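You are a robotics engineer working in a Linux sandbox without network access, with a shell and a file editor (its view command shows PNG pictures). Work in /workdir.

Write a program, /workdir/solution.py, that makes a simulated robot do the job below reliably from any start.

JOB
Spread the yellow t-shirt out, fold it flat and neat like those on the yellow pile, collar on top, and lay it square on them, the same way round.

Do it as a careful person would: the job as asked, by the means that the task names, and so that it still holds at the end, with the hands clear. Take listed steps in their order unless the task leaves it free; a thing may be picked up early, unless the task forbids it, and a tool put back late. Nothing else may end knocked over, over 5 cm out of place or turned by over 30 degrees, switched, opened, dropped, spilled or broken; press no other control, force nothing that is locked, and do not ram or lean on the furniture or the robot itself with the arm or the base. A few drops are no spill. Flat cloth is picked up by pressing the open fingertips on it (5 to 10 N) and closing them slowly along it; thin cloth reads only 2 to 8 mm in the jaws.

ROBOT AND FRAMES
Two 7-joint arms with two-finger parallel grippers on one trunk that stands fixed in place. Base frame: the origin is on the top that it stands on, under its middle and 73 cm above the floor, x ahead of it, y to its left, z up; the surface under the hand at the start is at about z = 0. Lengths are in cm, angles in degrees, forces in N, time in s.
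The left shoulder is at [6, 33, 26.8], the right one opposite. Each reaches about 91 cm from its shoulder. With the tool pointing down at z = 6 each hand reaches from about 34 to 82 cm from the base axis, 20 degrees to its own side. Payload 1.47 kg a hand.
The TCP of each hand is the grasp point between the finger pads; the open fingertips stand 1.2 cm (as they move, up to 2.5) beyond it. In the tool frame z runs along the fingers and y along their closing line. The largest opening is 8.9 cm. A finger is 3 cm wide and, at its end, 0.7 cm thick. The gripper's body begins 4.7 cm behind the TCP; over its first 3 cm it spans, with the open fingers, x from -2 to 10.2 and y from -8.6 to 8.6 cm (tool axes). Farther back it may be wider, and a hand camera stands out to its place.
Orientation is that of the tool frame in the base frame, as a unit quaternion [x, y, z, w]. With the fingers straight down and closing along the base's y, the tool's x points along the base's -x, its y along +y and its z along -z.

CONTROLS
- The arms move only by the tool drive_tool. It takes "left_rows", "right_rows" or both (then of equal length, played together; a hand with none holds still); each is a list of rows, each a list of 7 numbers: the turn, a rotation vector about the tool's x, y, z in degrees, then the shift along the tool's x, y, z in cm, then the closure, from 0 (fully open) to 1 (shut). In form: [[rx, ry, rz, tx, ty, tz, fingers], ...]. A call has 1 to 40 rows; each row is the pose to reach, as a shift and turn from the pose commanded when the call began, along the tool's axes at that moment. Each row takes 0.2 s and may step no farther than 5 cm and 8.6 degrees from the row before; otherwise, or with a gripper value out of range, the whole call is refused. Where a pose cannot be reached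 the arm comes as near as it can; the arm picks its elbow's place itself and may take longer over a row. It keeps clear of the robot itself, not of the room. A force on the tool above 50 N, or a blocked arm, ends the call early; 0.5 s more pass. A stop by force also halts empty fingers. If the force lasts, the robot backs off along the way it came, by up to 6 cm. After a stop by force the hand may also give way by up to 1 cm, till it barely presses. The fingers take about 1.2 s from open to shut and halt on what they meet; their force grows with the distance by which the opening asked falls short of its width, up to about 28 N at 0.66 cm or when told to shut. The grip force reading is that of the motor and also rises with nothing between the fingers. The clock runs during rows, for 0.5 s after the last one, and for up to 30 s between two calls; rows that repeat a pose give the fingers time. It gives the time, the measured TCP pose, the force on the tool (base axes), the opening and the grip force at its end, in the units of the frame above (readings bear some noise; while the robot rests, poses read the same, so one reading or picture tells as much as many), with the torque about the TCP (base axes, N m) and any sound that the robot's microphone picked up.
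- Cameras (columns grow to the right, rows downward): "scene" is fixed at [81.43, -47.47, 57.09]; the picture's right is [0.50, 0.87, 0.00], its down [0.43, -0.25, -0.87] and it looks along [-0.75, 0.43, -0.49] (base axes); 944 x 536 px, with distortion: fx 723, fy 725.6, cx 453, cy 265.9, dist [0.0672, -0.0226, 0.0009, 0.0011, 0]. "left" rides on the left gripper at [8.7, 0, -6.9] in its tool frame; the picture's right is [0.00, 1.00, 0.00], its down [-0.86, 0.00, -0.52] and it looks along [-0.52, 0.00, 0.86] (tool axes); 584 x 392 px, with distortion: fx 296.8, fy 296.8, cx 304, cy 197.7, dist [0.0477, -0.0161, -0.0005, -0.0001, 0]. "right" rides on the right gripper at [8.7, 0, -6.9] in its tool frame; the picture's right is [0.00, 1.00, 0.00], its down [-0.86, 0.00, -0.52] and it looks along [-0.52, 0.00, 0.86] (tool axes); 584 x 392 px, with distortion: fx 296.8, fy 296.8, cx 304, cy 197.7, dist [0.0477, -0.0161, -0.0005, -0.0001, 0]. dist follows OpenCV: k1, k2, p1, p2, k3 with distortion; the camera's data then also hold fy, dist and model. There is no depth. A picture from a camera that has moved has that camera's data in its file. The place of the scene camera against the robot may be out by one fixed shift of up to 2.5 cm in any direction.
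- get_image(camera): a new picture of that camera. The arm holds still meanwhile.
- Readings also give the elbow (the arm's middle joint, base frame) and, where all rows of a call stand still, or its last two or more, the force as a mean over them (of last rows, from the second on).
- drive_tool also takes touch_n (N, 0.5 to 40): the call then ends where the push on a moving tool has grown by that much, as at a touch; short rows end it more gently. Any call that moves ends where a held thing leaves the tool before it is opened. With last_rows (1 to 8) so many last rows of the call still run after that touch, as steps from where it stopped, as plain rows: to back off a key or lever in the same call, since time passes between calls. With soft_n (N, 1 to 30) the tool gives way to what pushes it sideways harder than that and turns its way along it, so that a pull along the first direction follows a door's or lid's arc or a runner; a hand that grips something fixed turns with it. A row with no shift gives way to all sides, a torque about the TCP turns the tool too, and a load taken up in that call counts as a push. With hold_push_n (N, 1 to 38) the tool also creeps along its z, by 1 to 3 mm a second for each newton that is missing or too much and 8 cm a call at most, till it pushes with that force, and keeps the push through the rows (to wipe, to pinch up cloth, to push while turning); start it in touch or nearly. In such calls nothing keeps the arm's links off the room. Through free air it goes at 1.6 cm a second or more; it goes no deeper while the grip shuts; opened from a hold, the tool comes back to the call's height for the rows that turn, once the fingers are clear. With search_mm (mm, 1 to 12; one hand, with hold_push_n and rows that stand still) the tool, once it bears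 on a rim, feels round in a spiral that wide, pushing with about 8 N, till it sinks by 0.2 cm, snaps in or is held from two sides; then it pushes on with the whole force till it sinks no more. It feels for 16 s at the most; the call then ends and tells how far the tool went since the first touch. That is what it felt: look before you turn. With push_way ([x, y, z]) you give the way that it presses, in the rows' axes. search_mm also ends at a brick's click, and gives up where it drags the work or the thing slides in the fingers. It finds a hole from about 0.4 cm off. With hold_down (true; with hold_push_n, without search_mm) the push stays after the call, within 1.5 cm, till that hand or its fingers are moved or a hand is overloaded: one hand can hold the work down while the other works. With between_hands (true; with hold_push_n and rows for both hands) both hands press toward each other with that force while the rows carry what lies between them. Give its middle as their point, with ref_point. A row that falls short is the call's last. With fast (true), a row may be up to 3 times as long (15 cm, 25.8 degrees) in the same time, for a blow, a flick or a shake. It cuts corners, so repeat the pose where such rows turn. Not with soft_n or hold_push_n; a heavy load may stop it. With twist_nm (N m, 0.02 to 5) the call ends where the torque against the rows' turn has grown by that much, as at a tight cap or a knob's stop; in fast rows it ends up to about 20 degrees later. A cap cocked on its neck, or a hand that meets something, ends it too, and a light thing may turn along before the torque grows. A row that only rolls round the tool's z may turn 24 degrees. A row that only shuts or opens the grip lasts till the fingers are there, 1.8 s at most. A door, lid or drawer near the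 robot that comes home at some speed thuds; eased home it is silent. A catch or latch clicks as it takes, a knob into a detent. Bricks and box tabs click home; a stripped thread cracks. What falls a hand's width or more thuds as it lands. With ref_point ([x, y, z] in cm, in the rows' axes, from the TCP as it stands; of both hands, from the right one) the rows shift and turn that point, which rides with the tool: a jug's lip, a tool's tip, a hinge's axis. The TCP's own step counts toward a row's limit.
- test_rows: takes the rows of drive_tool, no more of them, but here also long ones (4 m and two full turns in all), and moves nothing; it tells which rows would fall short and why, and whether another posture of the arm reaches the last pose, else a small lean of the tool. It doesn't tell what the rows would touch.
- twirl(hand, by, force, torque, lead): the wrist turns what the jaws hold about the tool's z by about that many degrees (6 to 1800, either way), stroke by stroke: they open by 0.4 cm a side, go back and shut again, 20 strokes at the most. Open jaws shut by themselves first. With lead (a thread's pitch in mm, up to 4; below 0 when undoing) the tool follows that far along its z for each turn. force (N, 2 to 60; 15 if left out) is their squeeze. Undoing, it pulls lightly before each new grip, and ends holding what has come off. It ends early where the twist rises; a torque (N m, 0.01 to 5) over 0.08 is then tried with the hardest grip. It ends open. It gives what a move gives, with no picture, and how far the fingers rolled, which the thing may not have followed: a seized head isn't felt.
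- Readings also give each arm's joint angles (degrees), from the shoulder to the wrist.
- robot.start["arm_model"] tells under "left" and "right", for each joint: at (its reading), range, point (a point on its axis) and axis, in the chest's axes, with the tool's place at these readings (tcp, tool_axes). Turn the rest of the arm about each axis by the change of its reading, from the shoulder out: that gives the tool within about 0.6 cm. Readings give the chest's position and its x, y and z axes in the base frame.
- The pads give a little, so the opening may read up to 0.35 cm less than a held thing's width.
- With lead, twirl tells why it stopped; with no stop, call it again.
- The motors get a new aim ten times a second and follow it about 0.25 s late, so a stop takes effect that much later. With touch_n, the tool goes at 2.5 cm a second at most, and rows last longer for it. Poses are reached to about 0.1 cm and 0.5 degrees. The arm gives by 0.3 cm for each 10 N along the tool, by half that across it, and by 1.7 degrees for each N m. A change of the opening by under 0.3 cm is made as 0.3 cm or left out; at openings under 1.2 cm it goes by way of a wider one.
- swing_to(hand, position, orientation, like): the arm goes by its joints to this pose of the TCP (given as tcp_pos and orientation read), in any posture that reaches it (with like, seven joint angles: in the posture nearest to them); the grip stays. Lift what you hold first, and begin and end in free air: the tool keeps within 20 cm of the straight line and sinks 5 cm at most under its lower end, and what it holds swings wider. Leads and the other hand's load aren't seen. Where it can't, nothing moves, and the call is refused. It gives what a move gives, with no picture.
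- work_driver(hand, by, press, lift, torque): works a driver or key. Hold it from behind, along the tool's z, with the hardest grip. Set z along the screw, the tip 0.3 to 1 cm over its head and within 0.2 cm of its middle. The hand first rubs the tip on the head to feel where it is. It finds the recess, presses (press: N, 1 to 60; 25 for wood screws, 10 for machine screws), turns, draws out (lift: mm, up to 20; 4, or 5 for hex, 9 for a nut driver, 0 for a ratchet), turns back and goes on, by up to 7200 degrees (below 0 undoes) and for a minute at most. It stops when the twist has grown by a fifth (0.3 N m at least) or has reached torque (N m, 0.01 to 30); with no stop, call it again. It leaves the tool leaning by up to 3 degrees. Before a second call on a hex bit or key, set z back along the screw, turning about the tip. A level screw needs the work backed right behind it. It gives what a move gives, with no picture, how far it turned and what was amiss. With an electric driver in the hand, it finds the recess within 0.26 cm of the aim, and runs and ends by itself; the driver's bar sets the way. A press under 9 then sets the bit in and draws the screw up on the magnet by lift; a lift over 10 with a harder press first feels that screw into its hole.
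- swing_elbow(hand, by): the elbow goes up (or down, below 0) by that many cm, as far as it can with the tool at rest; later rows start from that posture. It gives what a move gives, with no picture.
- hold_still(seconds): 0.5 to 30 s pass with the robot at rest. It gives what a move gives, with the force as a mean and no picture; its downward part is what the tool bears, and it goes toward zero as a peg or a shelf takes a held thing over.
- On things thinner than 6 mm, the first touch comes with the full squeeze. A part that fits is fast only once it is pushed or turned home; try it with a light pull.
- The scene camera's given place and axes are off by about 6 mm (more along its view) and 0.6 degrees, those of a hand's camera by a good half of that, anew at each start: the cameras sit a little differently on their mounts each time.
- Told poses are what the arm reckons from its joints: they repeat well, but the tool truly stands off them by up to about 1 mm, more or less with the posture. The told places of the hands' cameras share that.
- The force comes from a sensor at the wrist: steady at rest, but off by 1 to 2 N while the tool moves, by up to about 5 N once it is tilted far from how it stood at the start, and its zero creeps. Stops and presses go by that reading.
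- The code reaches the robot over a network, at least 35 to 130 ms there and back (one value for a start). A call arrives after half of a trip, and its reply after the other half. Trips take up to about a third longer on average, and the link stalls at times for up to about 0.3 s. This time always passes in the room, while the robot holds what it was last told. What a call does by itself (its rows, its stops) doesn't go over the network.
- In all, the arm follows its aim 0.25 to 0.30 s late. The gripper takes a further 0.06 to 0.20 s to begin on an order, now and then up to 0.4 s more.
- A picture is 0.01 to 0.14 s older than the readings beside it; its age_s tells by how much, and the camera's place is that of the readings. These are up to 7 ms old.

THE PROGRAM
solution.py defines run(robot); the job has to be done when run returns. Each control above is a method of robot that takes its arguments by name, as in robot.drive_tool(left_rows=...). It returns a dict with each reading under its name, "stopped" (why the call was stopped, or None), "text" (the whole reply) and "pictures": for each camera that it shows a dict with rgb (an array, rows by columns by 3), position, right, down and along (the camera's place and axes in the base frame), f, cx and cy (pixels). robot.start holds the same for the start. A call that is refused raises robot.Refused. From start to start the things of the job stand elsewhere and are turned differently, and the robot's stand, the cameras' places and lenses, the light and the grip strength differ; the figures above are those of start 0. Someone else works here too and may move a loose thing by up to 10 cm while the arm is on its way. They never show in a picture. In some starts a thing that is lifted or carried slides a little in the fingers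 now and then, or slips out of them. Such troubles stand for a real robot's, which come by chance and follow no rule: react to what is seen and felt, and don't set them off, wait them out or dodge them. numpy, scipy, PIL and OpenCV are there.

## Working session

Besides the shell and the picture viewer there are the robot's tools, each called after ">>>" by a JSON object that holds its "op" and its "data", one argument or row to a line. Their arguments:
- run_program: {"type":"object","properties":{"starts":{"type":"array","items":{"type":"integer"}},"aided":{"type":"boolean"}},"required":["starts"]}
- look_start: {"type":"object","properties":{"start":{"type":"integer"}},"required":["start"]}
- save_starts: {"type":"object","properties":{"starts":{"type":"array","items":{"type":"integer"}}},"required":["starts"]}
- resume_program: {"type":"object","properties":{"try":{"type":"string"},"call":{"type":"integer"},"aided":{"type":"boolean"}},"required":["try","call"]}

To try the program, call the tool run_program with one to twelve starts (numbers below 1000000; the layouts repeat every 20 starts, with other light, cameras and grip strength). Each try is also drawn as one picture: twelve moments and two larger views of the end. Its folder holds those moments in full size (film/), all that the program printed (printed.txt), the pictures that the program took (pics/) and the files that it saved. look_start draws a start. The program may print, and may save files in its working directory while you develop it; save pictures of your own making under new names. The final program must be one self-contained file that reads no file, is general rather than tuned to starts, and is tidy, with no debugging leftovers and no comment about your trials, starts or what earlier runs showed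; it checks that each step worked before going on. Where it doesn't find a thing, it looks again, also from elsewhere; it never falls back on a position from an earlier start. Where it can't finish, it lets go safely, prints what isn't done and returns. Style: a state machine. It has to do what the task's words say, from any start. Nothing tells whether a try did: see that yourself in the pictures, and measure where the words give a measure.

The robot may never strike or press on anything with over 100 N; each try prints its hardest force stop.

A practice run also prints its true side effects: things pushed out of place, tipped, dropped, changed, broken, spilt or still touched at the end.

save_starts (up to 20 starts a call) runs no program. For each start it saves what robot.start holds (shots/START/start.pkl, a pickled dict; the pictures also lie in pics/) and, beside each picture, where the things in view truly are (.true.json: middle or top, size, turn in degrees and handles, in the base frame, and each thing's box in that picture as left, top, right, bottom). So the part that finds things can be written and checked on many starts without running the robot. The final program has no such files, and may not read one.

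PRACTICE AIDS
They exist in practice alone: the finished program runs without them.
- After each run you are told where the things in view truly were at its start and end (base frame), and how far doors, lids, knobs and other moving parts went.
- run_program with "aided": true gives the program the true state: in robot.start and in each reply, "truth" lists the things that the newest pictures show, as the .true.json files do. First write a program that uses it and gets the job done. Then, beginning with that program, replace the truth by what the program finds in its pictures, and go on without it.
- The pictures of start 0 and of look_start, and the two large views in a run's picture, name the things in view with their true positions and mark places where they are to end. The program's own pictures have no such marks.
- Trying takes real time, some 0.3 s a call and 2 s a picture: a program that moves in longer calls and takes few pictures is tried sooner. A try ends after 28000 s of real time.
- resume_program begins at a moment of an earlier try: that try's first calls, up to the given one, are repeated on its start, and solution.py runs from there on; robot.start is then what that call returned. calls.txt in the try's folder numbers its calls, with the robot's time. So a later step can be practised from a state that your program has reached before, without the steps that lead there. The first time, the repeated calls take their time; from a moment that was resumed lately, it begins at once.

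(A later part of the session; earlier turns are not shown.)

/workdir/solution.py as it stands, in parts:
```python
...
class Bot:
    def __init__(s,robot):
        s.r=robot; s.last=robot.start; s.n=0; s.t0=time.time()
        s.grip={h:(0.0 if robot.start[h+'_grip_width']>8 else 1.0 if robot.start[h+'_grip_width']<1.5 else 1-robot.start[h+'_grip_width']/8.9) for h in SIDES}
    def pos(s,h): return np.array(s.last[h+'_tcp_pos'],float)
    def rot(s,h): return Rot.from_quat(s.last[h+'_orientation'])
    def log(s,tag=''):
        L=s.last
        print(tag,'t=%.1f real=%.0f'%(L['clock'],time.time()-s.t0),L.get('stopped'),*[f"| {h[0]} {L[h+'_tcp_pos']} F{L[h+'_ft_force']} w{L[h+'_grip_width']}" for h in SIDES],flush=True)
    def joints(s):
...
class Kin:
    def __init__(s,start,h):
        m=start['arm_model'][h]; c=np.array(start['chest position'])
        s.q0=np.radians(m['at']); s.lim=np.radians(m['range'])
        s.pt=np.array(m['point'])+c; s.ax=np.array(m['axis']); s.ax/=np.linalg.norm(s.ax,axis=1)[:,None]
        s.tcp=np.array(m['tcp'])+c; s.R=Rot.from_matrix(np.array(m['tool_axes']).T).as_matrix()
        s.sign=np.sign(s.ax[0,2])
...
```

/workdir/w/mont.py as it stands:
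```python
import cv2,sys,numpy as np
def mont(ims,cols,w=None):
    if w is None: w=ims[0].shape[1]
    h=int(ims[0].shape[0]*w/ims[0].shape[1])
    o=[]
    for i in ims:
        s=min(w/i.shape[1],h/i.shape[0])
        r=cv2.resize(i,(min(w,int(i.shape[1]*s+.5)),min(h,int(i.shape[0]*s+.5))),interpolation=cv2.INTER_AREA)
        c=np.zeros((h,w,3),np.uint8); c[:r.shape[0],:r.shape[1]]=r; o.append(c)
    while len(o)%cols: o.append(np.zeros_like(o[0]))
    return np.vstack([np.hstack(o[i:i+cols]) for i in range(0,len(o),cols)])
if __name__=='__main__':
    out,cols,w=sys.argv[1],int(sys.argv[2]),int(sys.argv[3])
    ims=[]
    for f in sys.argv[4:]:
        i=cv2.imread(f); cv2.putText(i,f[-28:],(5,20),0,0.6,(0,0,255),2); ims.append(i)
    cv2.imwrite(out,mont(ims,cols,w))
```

View /workdir/w/m.png

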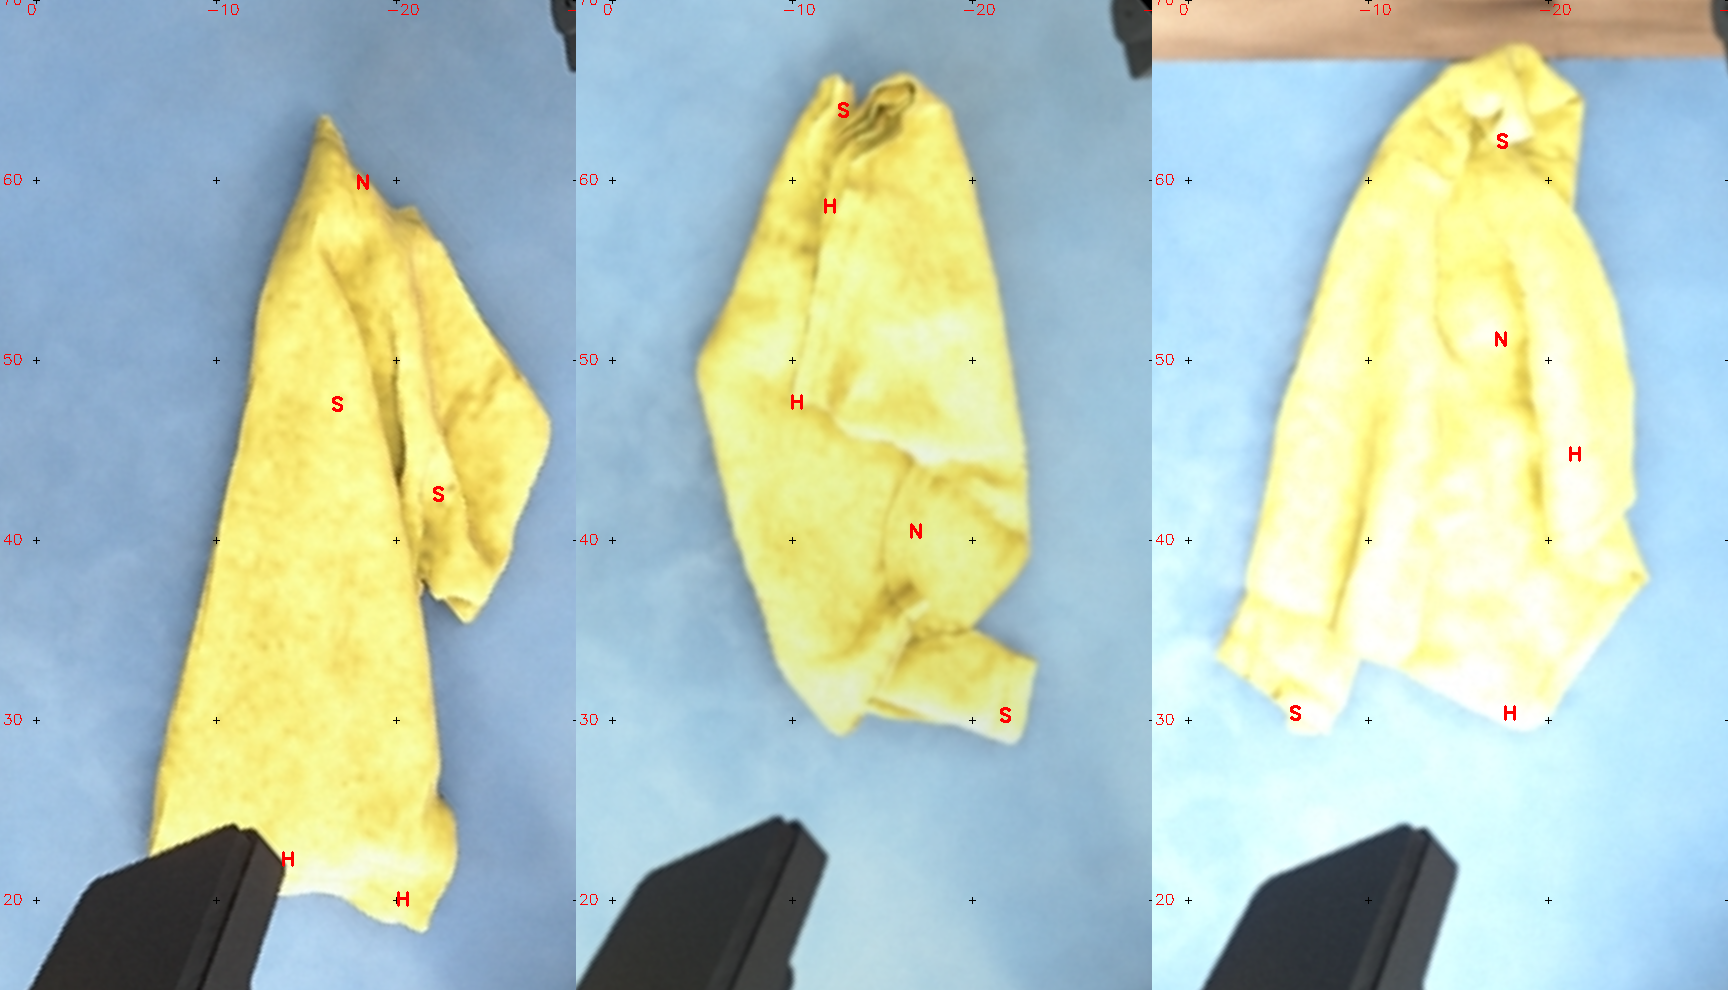

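```bash
mkdir -p /workdir/src; cd /workdir/src; cat > a_head.py <<'E'
import cv2
import numpy as np
from scipy import ndimage, optimize
from scipy.spatial.transform import Rotation

HANDS = ("left", "right")
OTHER = {"left": "right", "right": "left"}
SIDE = {"left": 1.0, "right": -1.0}
FULL_WIDTH = 8.87


def unit(v):
    v = np.asarray(v, float)
    return v / max(np.linalg.norm(v), 1e-9)


def heading(v):
    return float(np.degrees(np.arctan2(v[1], v[0])))


def direction(degrees):
    return np.array([np.cos(np.radians(degrees)), np.sin(np.radians(degrees))])


def left_of(v):
    return np.array([-v[1], v[0]])


def near_angle(angle, reference, period=360.0):
    return reference + (angle - reference + period / 2) % period - period / 2


def tip_depth(width):
    """How far the fingertips stand beyond the TCP at an opening."""
    return float(np.sqrt(5.5 ** 2 - (width / 2 - 0.89) ** 2) - 3.0)


E
cat > b_see.py <<'E'
# ---------------------------------------------------------------- seeing

PX = 4.0
MAP_X, MAP_Y = (-4.0, 84.0), (-70.0, 60.0)
GRID = np.stack(np.meshgrid(np.arange(MAP_X[1], MAP_X[0], -1 / PX),
                            np.arange(MAP_Y[1], MAP_Y[0], -1 / PX), indexing="ij"), -1)


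def to_map(xy):
    xy = np.asarray(xy, float)
    return np.stack([(MAP_Y[1] - xy[..., 1]) * PX, (MAP_X[1] - xy[..., 0]) * PX], -1)


def from_map(uv):
    uv = np.asarray(uv, float)
    return np.stack([MAP_X[1] - uv[..., 1] / PX, MAP_Y[1] - uv[..., 0] / PX], -1)


def sample(field, xy):
    uv = to_map(xy)
    return ndimage.map_coordinates(field, [uv[..., 1], uv[..., 0]], order=1, mode="nearest")


def disc(radius_px):
    size = 2 * int(round(radius_px)) + 1
    return cv2.getStructuringElement(cv2.MORPH_ELLIPSE, (size, size))


def grow(mask, cm):
    operation = cv2.dilate if cm > 0 else cv2.erode
    return operation(mask.astype(np.uint8), disc(abs(cm) * PX)) > 0


def paint(polygon):
    mask = np.zeros(GRID.shape[:2], np.uint8)
    cv2.fillPoly(mask, [np.round(to_map(polygon) * 16).astype(np.int32)], 1, shift=4)
    return mask > 0


def area(mask):
    return float(np.count_nonzero(mask)) / PX ** 2


def blobs(mask, least=0.0):
    """The connected parts of a mask with at least that area, largest first."""
    labels, count = ndimage.label(mask)
    sizes = np.bincount(labels.ravel(), minlength=count + 1)[1:] / PX ** 2
    return [labels == i + 1 for i in np.argsort(-sizes) if sizes[i] >= least]


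def outline(mask):
    contours, _ = cv2.findContours(mask.astype(np.uint8), cv2.RETR_EXTERNAL, cv2.CHAIN_APPROX_NONE)
    return from_map(max(contours, key=cv2.contourArea)[:, 0])


def depth_inside(mask):
    """Signed distance from the mask's edge in cm, positive inside."""
    inside = cv2.distanceTransform(mask.astype(np.uint8), cv2.DIST_L2, 5)
    outside = cv2.distanceTransform((~mask).astype(np.uint8), cv2.DIST_L2, 5)
    return np.where(mask, inside - 0.5, 0.5 - outside) / PX


class View:
    """A hand camera's picture, sorted into cloth, table and the rest."""

    def __init__(self, picture, finger_width=FULL_WIDTH):
        self.rgb = np.ascontiguousarray(picture["rgb"])
        self.place = np.array(picture["position"], float)
        self.axes = np.array([picture["right"], picture["down"], picture["along"]], float)
        self.focal = np.array([picture["f"], picture.get("fy", picture["f"])], float)
        self.centre = np.array([picture["cx"], picture["cy"]], float)
        self.lens = np.array(picture.get("dist", np.zeros(5)), float)
        self.clear = ~self._fingers(finger_width)
        self._sort_colours()

    def _pixels(self, in_camera):
        flat = in_camera[..., :2] / np.maximum(in_camera[..., 2:], 1e-3)
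        x, y = flat[..., 0], flat[..., 1]
        r2 = np.minimum(x * x + y * y, 2.5)
        k1, k2, p1, p2, k3 = self.lens
        gain = 1 + r2 * (k1 + r2 * (k2 + r2 * k3))
        bent = np.stack([x * gain + 2 * p1 * x * y + p2 * (r2 + 2 * x * x),
                         y * gain + 2 * p2 * x * y + p1 * (r2 + 2 * y * y)], -1)
        return bent * self.focal + self.centre

    def project(self, points):
        return self._pixels((np.asarray(points, float) - self.place) @ self.axes.T)

    def _fingers(self, width):
        mask = np.zeros(self.rgb.shape[:2], np.uint8)
        axes = np.array([[0, 1, 0], [-0.857, 0, -0.516], [-0.516, 0, 0.857]])
        tip = tip_depth(width) + 0.3
        for side in (-1, 1):
            for reach, z_range in ((1.3, (tip, -2.0)), (2.6, (-1.8, -5.5)), (4.5, (-3.6, -6.5))):
                box = np.array([[x, side * (width / 2 + y), z] for x in (-1.9, 1.9)
                                for y in (-0.35, reach) for z in z_range])
                corners = self._pixels((box - [8.7, 0, -6.9]) @ axes.T)
                cv2.fillConvexPoly(mask, cv2.convexHull(corners.astype(np.int32)), 1)
        return cv2.dilate(mask, disc(3)) > 0

    def _sort_colours(self):
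        smooth = cv2.GaussianBlur(self.rgb, (0, 0), 0.8).astype(np.float32)
        r, g, b = smooth[..., 0], smooth[..., 1], smooth[..., 2]
        top = smooth.max(-1) + 12
        warm = (r - b) / top
        self.yellow = ((g - b) > 0.64 * (r - b)) & (g < 1.12 * r + 4) & self.clear & (
            (warm > 0.30) | ((warm > 0.06) & (g > 246)))
        green_share = (g - r) / np.maximum(b - r, 1)
        self.table = (warm < -0.035) & (green_share > 0.3) & (green_share < 1.5) & self.clear
        glare = (smooth.min(-1) > 238) & ~self.yellow & ~self.table & self.clear
        if glare.any():
            seeds = np.where(self.yellow, 1, np.where(self.table, 2, np.where(glare, 0, 3)))
            rim = (seeds == 3) & (cv2.dilate(glare.astype(np.uint8), disc(2)) > 0) & self.clear
            seeds = cv2.watershed(self.rgb, np.where(rim, 0, seeds).astype(np.int32))
            self.yellow |= glare & (seeds == 1)
            self.table |= glare & (seeds == 2)
        self.red = (r > 1.25 * g) & (warm > 0.3) & self.clear
        self.green = (g > 1.12 * r) & (g > 1.25 * b) & self.clear
        self.violet = (b > 1.25 * g) & (green_share < 0.3) & self.clear
        self.glare = float(np.mean(smooth.min(-1)[self.clear] > 225))

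    def onto(self, image, z):
        """The image as a map of the level plane at height z."""
        uv = self.project(np.dstack([GRID, np.full(GRID.shape[:2], z)])).astype(np.float32)
        if image.dtype == bool:
            return cv2.remap(image.astype(np.uint8) * 255, uv[..., 0], uv[..., 1], cv2.INTER_LINEAR) > 127
        return cv2.remap(image, uv[..., 0], uv[..., 1], cv2.INTER_LINEAR)


E
cd /workdir/w; cat > tools.py <<'E'
import json,glob,sys,pickle,os
import numpy as np, cv2
sys.path.insert(0,'/workdir/w')
from mont import mont
np.set_printoptions(precision=1,suppress=True,linewidth=200)
for f in sorted(glob.glob('/workdir/src/[a-y]_*.py')): exec(compile(open(f).read(),f,'exec'))
def load(f):
    d=json.load(open(f[:-4]+'.json')); d['rgb']=cv2.imread(f)[...,::-1].copy(); return d
def ortho(c,x0=5,x1=75,y0=-50,y1=45,z=0.3,s=10,grid=True):
    X,Y=np.meshgrid(x1-np.arange(int((x1-x0)*s))/s,y1-np.arange(int((y1-y0)*s))/s,indexing='ij')
    uv=c.project(np.stack([X,Y,X*0+z],-1)).astype(np.float32)
    im=cv2.remap(c.rgb[...,::-1],uv[...,0],uv[...,1],cv2.INTER_CUBIC)
    if grid:
        for x in range(-20,100,10):
            for y in range(-80,80,10):
                p=(int((y1-y)*s),int((x1-x)*s)); cv2.drawMarker(im,p,(0,0,0),cv2.MARKER_CROSS,6)
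            cv2.putText(im,str(x),(2,int((x1-x)*s)+4),0,.4,(0,0,255),1)
        for y in range(-80,80,10): cv2.putText(im,str(y),(int((y1-y)*s)-10,12),0,.4,(0,0,255),1)
    return im
def edge(im,m,col):
    c,_=cv2.findContours(m.astype(np.uint8),cv2.RETR_LIST,cv2.CHAIN_APPROX_NONE); cv2.drawContours(im,c,-1,col,1)
E
python3 - <<'E'
from tools import *
fs=[f'../shots/{s}/pics/000_{c}.png' for s,c in ((0,'right'),(1,'right'),(1,'left'),(2,'right'),(3,'right'),(6,'left'),(6,'right'),(8,'left'),(10,'right'),(14,'right'),(12,'left'),(11,'right'),(17,'right'),(19,'right'))]+['../runs/004_start1/pics/014_left.png','../runs/003_start0/pics/004_left.png']
o=[]
for f in fs:
    v=View(load(f)); im=v.rgb[...,::-1].copy()
    im[v.table]=im[v.table]*0.6+np.array([100,0,0]); edge(im,v.yellow,(0,0,255)); edge(im,v.clear,(0,255,0)); o.append(im)
cv2.imwrite('m.png',mont(o,4,500))
E
```

```text
(no output)
```

View /workdir/w/m.png

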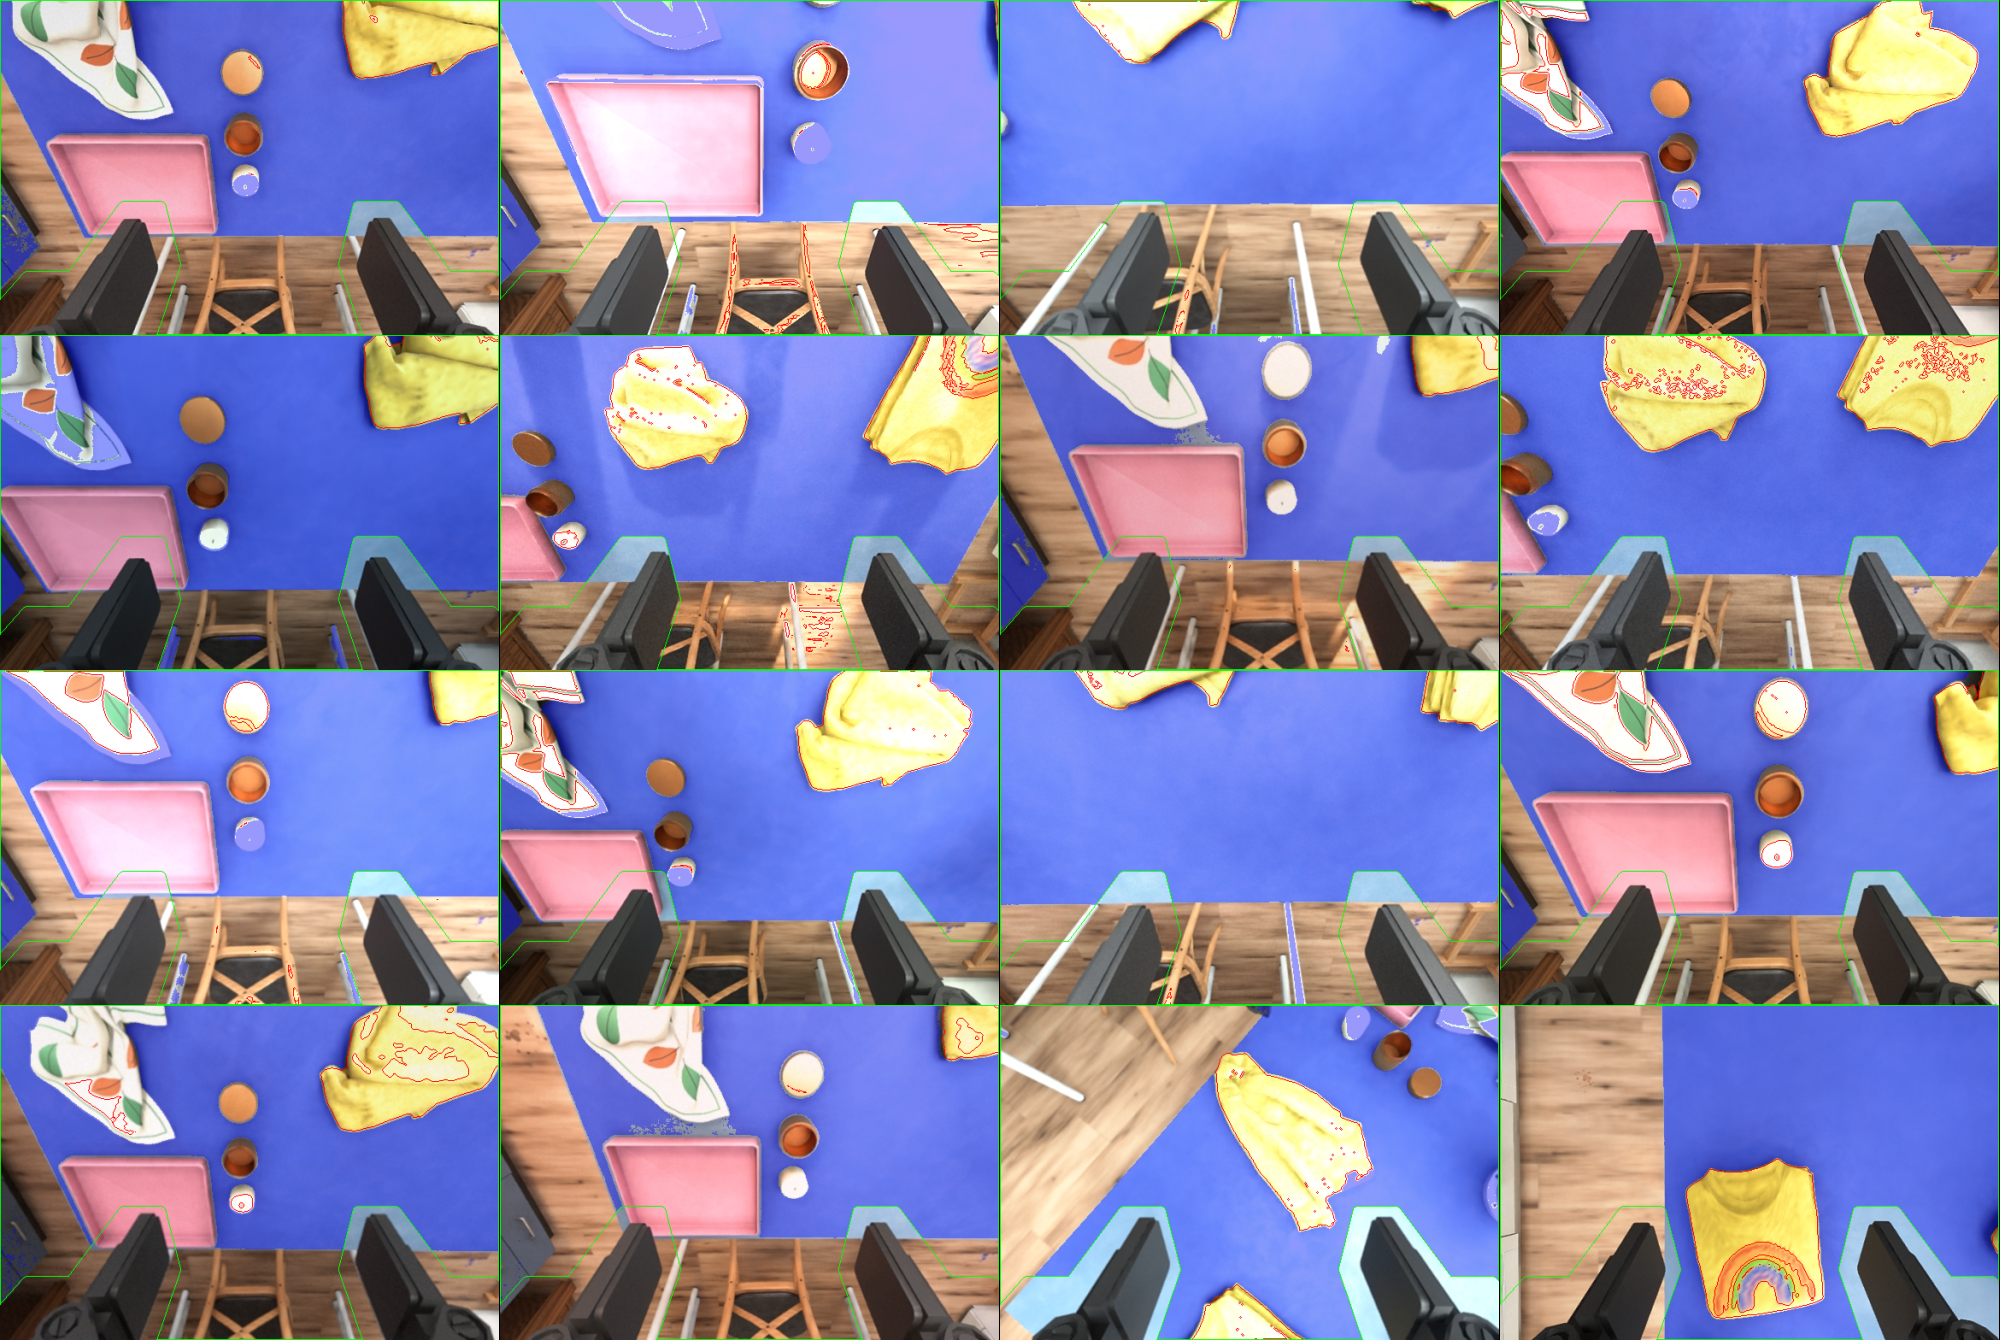

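```bash
cd /workdir/src; python3 - <<'E'
s=open('b_see.py').read()
s=s.replace("""        tip = tip_depth(width) + 0.3
""","""        tip = tip_depth(width)
""").replace("((1.3, (tip, -2.0)), (2.6, (-1.8, -5.5)), (4.5, (-3.6, -6.5)))","((1.0, (tip, -2.0)), (1.8, (-2.0, -5.0)), (4.0, (-4.0, -6.0)))").replace("(-1.9, 1.9)","(-1.6, 1.6)").replace("(-0.35, reach)","(-0.1, reach)").replace("cv2.dilate(mask, disc(3))","cv2.dilate(mask, disc(5))")
open('b_see.py','w').write(s)
E
cat > c_move.py <<'E'
# ---------------------------------------------------------------- moving

class Trouble(Exception):
    """A step did not work out; the state machine recovers from it."""


def pose(xy, z, yaw, width, lean=(0.0, 0.0)):
    """TCP place, heading of the camera side, the way the fingers tip (degrees) and the opening."""
    return np.array([xy[0], xy[1], z, yaw, lean[0], lean[1], width], float)


def changed(old, xy=None, z=None, width=None):
    new = np.array(old, float)
    for index, value in ((slice(0, 2), xy), (2, z), (6, width)):
        if value is not None:
            new[index] = value
    return new


def attitude(p):
    return (Rotation.from_rotvec([p[5], -p[4], 0.0], degrees=True)
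            * Rotation.from_euler("xz", [180.0, p[3]], degrees=True))


class Arms:
    """Both arms, moved through poses in the base frame."""

    def __init__(self, robot):
        self.robot = robot
        self.state = robot.start
        model = robot.start["arm_model"]
        self.shoulder = {h: np.array(model[h]["point"][0][:2]) for h in HANDS}
        self.shoulder_z = robot.start["chest position"][2]
        self.joint_sign = {h: np.sign(model[h]["axis"][0][2]) for h in HANDS}
        self.asked_width = {h: FULL_WIDTH if self.width(h) > 1.5 else 0.0 for h in HANDS}

    def width(self, hand):
        return self.state[hand + "_grip_width"]

    def force(self, hand):
        return np.array(self.state[hand + "_ft_force"], float)

    def azimuth(self, hand, xy):
        return heading(np.asarray(xy)[:2] - self.shoulder[hand])

    def radius(self, hand, xy):
        return float(np.linalg.norm(np.asarray(xy)[:2] - self.shoulder[hand]))

    def now(self, hand):
        place = self.state[hand + "_tcp_pos"]
        axes = Rotation.from_quat(self.state[hand + "_orientation"])
        along = axes.apply([0, 0, 1])
        lean = unit(along[:2]) * np.degrees(np.arccos(np.clip(-along[2], -1, 1)))
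        upright = Rotation.from_rotvec([-lean[1], lean[0], 0.0], degrees=True) * axes
        yaw = near_angle(heading(upright.apply([1, 0, 0])), self.azimuth(hand, place))
        return pose(place, place[2], yaw, self.asked_width[hand], lean)

    def wrist_span(self, hand, xy, z, lean):
        s, c = np.sin(np.radians(lean)), np.cos(np.radians(lean))
        return np.hypot(self.radius(hand, xy) - 24.7 * s - 7.6 * c, z + 24.7 * c - 7.6 * s - self.shoulder_z)

    def reach(self, hand, xy, z, yaw, width=0.0):
        """A pose with the fingers down, or leaning outward as far as the arm's length asks for."""
        lean = next((a for a in range(0, 70, 3) if self.wrist_span(hand, xy, z, a) < 60.5), 70)
        return pose(xy, z, yaw, width, lean * direction(self.azimuth(hand, xy)))

    def overlook(self, hand, xy, height, yaw=0.0):
        """The pose that puts the hand's camera that high over a place, looking straight down."""
        ahead = direction(yaw)
        return pose(np.asarray(xy) - 3.9 * ahead, height - 10.4, yaw, FULL_WIDTH, 31.0 * ahead)

    def swing(self, hand, goal):
        azimuth, sign = self.azimuth(hand, goal), self.joint_sign[hand]
        like = [sign * azimuth, -20.0, 0.0, 110.0, 0.0, 75.0, sign * (azimuth - goal[3])]
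        self.state = self.robot.swing_to(hand=hand, position=goal[:3].tolist(), like=[float(a) for a in like],
                                         orientation=attitude(goal).as_quat().tolist())

    def move(self, paths, step=4.8, turn=8.2, **options):
        """Drives the hands together through their lists of poses; a number in a list is a pause in rows."""
        paths = {h: path if isinstance(path, list) else [path] for h, path in paths.items()}
        at = {h: self.now(h) for h in paths}
        rows = {h: [] for h in paths}
        for index in range(max(map(len, paths.values()))):
            count, goal = 1, {}
            for h, path in paths.items():
                entry = path[index] if index < len(path) else 1
                goal[h] = at[h] if np.isscalar(entry) else entry
                change = goal[h] - at[h]
                count = max(count, entry if np.isscalar(entry) else 1,
                            int(np.ceil(np.linalg.norm(change[:3]) / step)),
                            int(np.ceil(self._turn_between(at[h], goal[h]) / turn)))
            for h in paths:
                rows[h] += [at[h] + (goal[h] - at[h]) * (k + 1) / count for k in range(count)]
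            at = goal
        return self.play(rows, **options)

    @staticmethod
    def _turn_between(a, b):
        steps = [attitude(a + (b - a) * u) for u in np.linspace(0, 1, 7)]
        return 6 * max(np.degrees((p.inv() * q).magnitude()) for p, q in zip(steps, steps[1:]))

    def play(self, rows, **options):
        total = len(next(iter(rows.values())))
        for first in range(0, total, 40):
            call = {}
            for h, poses in rows.items():
                start = self.now(h)
                back = attitude(start).inv()
                call[h + "_rows"] = [[*(back * attitude(p)).as_rotvec(degrees=True).tolist(),
                                      *back.apply(p[:3] - start[:3]).tolist(),
                                      float(np.clip(1 - p[6] / FULL_WIDTH, 0, 1))]
                                     for p in poses[first:first + 40]]
            self.state = self.robot.drive_tool(**call, **options)
            for h, poses in rows.items():
                self.asked_width[h] = poses[first:first + 40][-1][6]
            if self.state["stopped"]:
                return False
        return all(np.linalg.norm(self.now(h)[:3] - poses[-1][:3]) < 2.5 for h, poses in rows.items())

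    def view(self, hand):
        return View(self.robot.get_image(camera=hand)["pictures"][hand], self.width(hand))


E
cd /workdir/w; python3 - <<'E'
import pickle
print({tuple(pickle.load(open(f'../shots/{s}/start.pkl','rb'))['right_tcp_pos']):s for s in range(20)},file=open('ids.txt','w'))
from tools import *
for s in (0,1,4,14):
    v=View(load(f'../shots/{s}/pics/000_left.png')); m=v.onto(v.table,0); m=blobs(m)[0]; P=GRID[m]; print(s,P.max(0),P.min(0))
E
cat > dbg.py <<'E'
import time
T0=time.time()
class Spy:
    def __init__(s,r):
        s.r=r; s.start=r.start; s.Refused=r.Refused; s.truth=r.start.get('truth'); s.n=0
    def __getattr__(s,name):
        f=getattr(s.r,name)
        def g(**kw):
            L=f(**kw); s.n+=1
            if name=='get_image':
                t=''
                if L.get('truth'):
                    s.truth=L['truth']
                    for x in L['truth']:
                        if x['name']=='yellow t-shirt': t=f"own {x['own_corners']} neck {x['neck']} open {x['lies_open']} top {x['top_z']}"
                print(f"  #{s.n} pic {kw['camera']} {t}",flush=True)
            elif name!='test_rows':
                n=len(kw.get('left_rows') or kw.get('right_rows') or [])
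                notes=[l for l in L['text'].split('\n') if not l.startswith(('clock','left_','right_','chest','left joints','right joints'))]
                print(f"  #{s.n} {name[:5]}{n} t={L['clock']} R={time.time()-T0:.0f}",*[f"|{h[0]} {L[h+'_tcp_pos']} F{L[h+'_ft_force']} w{L[h+'_grip_width']} q3={L[h+'_joint angles'][2]:.0f} q7={L[h+'_joint angles'][6]:.0f}" for h in HANDS],*notes,flush=True)
            return L
        return g
E
cat > e4.py <<'E'
def corner_at(mask,tip):
    d=np.linalg.norm(GRID-tip,axis=-1)
    near=mask&(d<4.5); c=GRID[near].mean(0); return unit(tip-c)
def pointed(mask):
    o=outline(mask); k=disc(3*PX).astype(np.float32)
    f=cv2.filter2D(mask.astype(np.float32),-1,k/k.sum())
    return o[np.argmin(sample(f,o))]
def pinch(A,G,w=4.0):
    """G: hand -> (point, outward dir)"""
    P={}
    for h,(p,d) in G.items():
        az=A.azimuth(h,p); yaw=near_angle(heading(d),az+SIDE[h]*50,180)
        P[h]=pose(p,tip_depth(w)-0.1,yaw,w)
    A.move({h:[changed(P[h],z=11)] for h in P},step=10,turn=20,fast=True)
    A.move({h:[changed(P[h],z=4),P[h],1] for h in P})
    A.move({h:[changed(A.now(h),width=0)] for h in P})
def cloth(v,keep,z=0.4):
    m=v.onto(v.yellow|v.red|v.green|v.violet,z)&keep
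    m=ndimage.binary_fill_holes(grow(grow(m,0.5),-0.5))
    return blobs(m)[0]
def run(robot):
    robot=Spy(robot); A=Arms(robot)
    sid=IDS[tuple(robot.start['right_tcp_pos'])]; print('start',sid)
    def truth(n): return [t for t in robot.truth if t['name']==n][0]
    def look():
        A.move({'left':[changed(A.now('left'),z=14),A.overlook('left',(42,16),55)],'right':[changed(A.now('right'),z=14),A.overlook('right',(42,-20),55)]},step=10,turn=20,fast=True)
        return A.view('left'),A.view('right')
    A.swing('left',A.overlook('left',(42,20),55)); A.swing('right',A.overlook('right',(42,-24),55))
    vl,vr=A.view('left'),A.view('right')
    pile=truth('folded yellow t-shirt'); pc=np.array(pile['centre'][:2]); u=direction(pile['yaw']+90)
    pm=paint([pc+a*12.5*u+b*11*left_of(u) for a,b in ((1,1),(1,-1),(-1,-1),(-1,1))])
    cand=np.array(truth('gift candle')['centre'][:2]); xe=cand[0]+16
    keep=~grow(pm,2)&(GRID[...,0]<xe)&(GRID[...,1]>cand[1]+3.5)&(GRID[...,1]<cand[1]+83)
    yc=(cand[1]+3+pc[1]-10.5)/2; lane=xe-17
    m=cloth(vr,keep,1.0); tip=pointed(m); d=corner_at(m,tip); print('tip',tip,d)
    h=VAR[sid]['first']
    wait=lambda o: A.overlook(o,(46,SIDE[o]*40),42,SIDE[o]*20)
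    A.move({OTHER[h]:wait(OTHER[h])},step=10,turn=20,fast=True)
    pinch(A,{h:(tip-1.8*d,d)},5)
    for k in range(VAR[sid]['tails']):
        o=OTHER[h]; s=SIDE[h]; yaw=A.now(h)[3]
        top=A.reach(h,(lane-9,-s*8),56 if k==0 else 62,s*30)
        end=A.reach(h,(lane,s*31 if s>0 else cand[1]+13),19 if k==0 else 27,s*80)
        A.move({h:[changed(A.now(h),z=14),top,1,end],o:[changed(A.now(o),z=24),wait(o),1,A.overlook(o,(lane,end[1]-s*36),40,SIDE[o]*20)]})
        v=A.view(o); m=cloth(v,keep); ol=outline(m); tip=ol[np.argmax(np.linalg.norm(ol-end[:2],axis=1))]; d=corner_at(m,tip); print('tail',tip,d)
        pinch(A,{o:(tip-2.3*d,d)})
        if k+1<VAR[sid]['tails']:
            low=changed(end,xy=end[:2]-[0,s*6],z=12)
            A.move({h:[low,changed(low,width=5)]}); h=o
    def stretch_lay(d0,d1,z,drop):
        c=np.array([xe-40,yc+3])
        P=lambda c,d,z,ang=0:{h:A.reach(h,c+SIDE[h]*d/2*direction(90+ang),z,SIDE[h]*90+ang) for h in HANDS}
        a=P(c,d0,z)
        A.move({h:[changed(A.now(h),z=max(10,A.now(h)[2])),a[h],1] for h in HANDS})
        b=P(c,d1,z)
        A.move(b,step=0.5,touch_n=4)
        d=np.linalg.norm(A.now('left')[:2]-A.now('right')[:2]); print('stretched',d); A.view('left'); robot.get_image(camera='scene')
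        d-=1.0
        if VAR[sid]['shake']:
            a,b=P(c,d,z),P(c+[7,0],d,z+7)
            A.move({h:[a[h],b[h],a[h],b[h],a[h],2] for h in HANDS},step=14,turn=24,fast=True)
            robot.get_image(camera='scene')
        ye=max(yc,cand[1]+3+7+d/2)
        a=P(np.array([xe-50,yc+2]),d,drop+4); b=P(np.array([xe-11,ye]),d,4.0,8); b2={h:changed(b[h],z=3) for h in HANDS}
        A.move({h:[a[h],1,b[h],b2[h],changed(b2[h],width=4)] for h in HANDS})
        return look()
    stretch_lay(38,62,42,30)
    t=truth('yellow t-shirt'); C=np.array(t['own_corners'])[:,:2]; cen=np.array(t['centre'][:2])
    pair=C[:2] if VAR[sid]['pair']=='hem' else C[2:]
    pair=pair[np.argsort(-pair[:,1])]
    if np.linalg.norm(pair[0]-pair[1])<20: return
    pinch(A,{h:(p-1.0*unit(p-cen),unit(p-cen)) for h,p in zip(HANDS,pair)})
    if VAR[sid]['pair']=='hem': stretch_lay(22,40,50,42)
    else: stretch_lay(36,60,46,36)
V=lambda f,t,s,p:dict(first=f,tails=t,shake=s,pair=p)
VAR={0:V('right',1,0,'hem'),2:V('right',1,1,'hem'),3:V('left',1,1,'hem'),5:V('right',2,0,'sleeve'),6:V('right',2,1,'sleeve'),7:V('left',2,1,'sleeve'),11:V('left',2,0,'sleeve'),12:V('left',1,0,'hem')}
E
cat > mk.sh <<'E'
#!/bin/bash
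cd /workdir; (cat src/[a-c]_*.py; echo -n "IDS="; cat w/ids.txt; cat w/dbg.py "$@") > solution.py; python3 -m py_compile solution.py; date
E
chmod +x mk.sh; ./mk.sh w/e4.py
```

```text
0 [71.8 40.2] [ 36.2 -50.8]
1 [66.5 40.5] [ 36.5 -45.8]
4 [61.8 39.2] [ 36.2 -47.5]
14 [71.8 51. ] [ 33.  -33.5]
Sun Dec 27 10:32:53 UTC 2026
```

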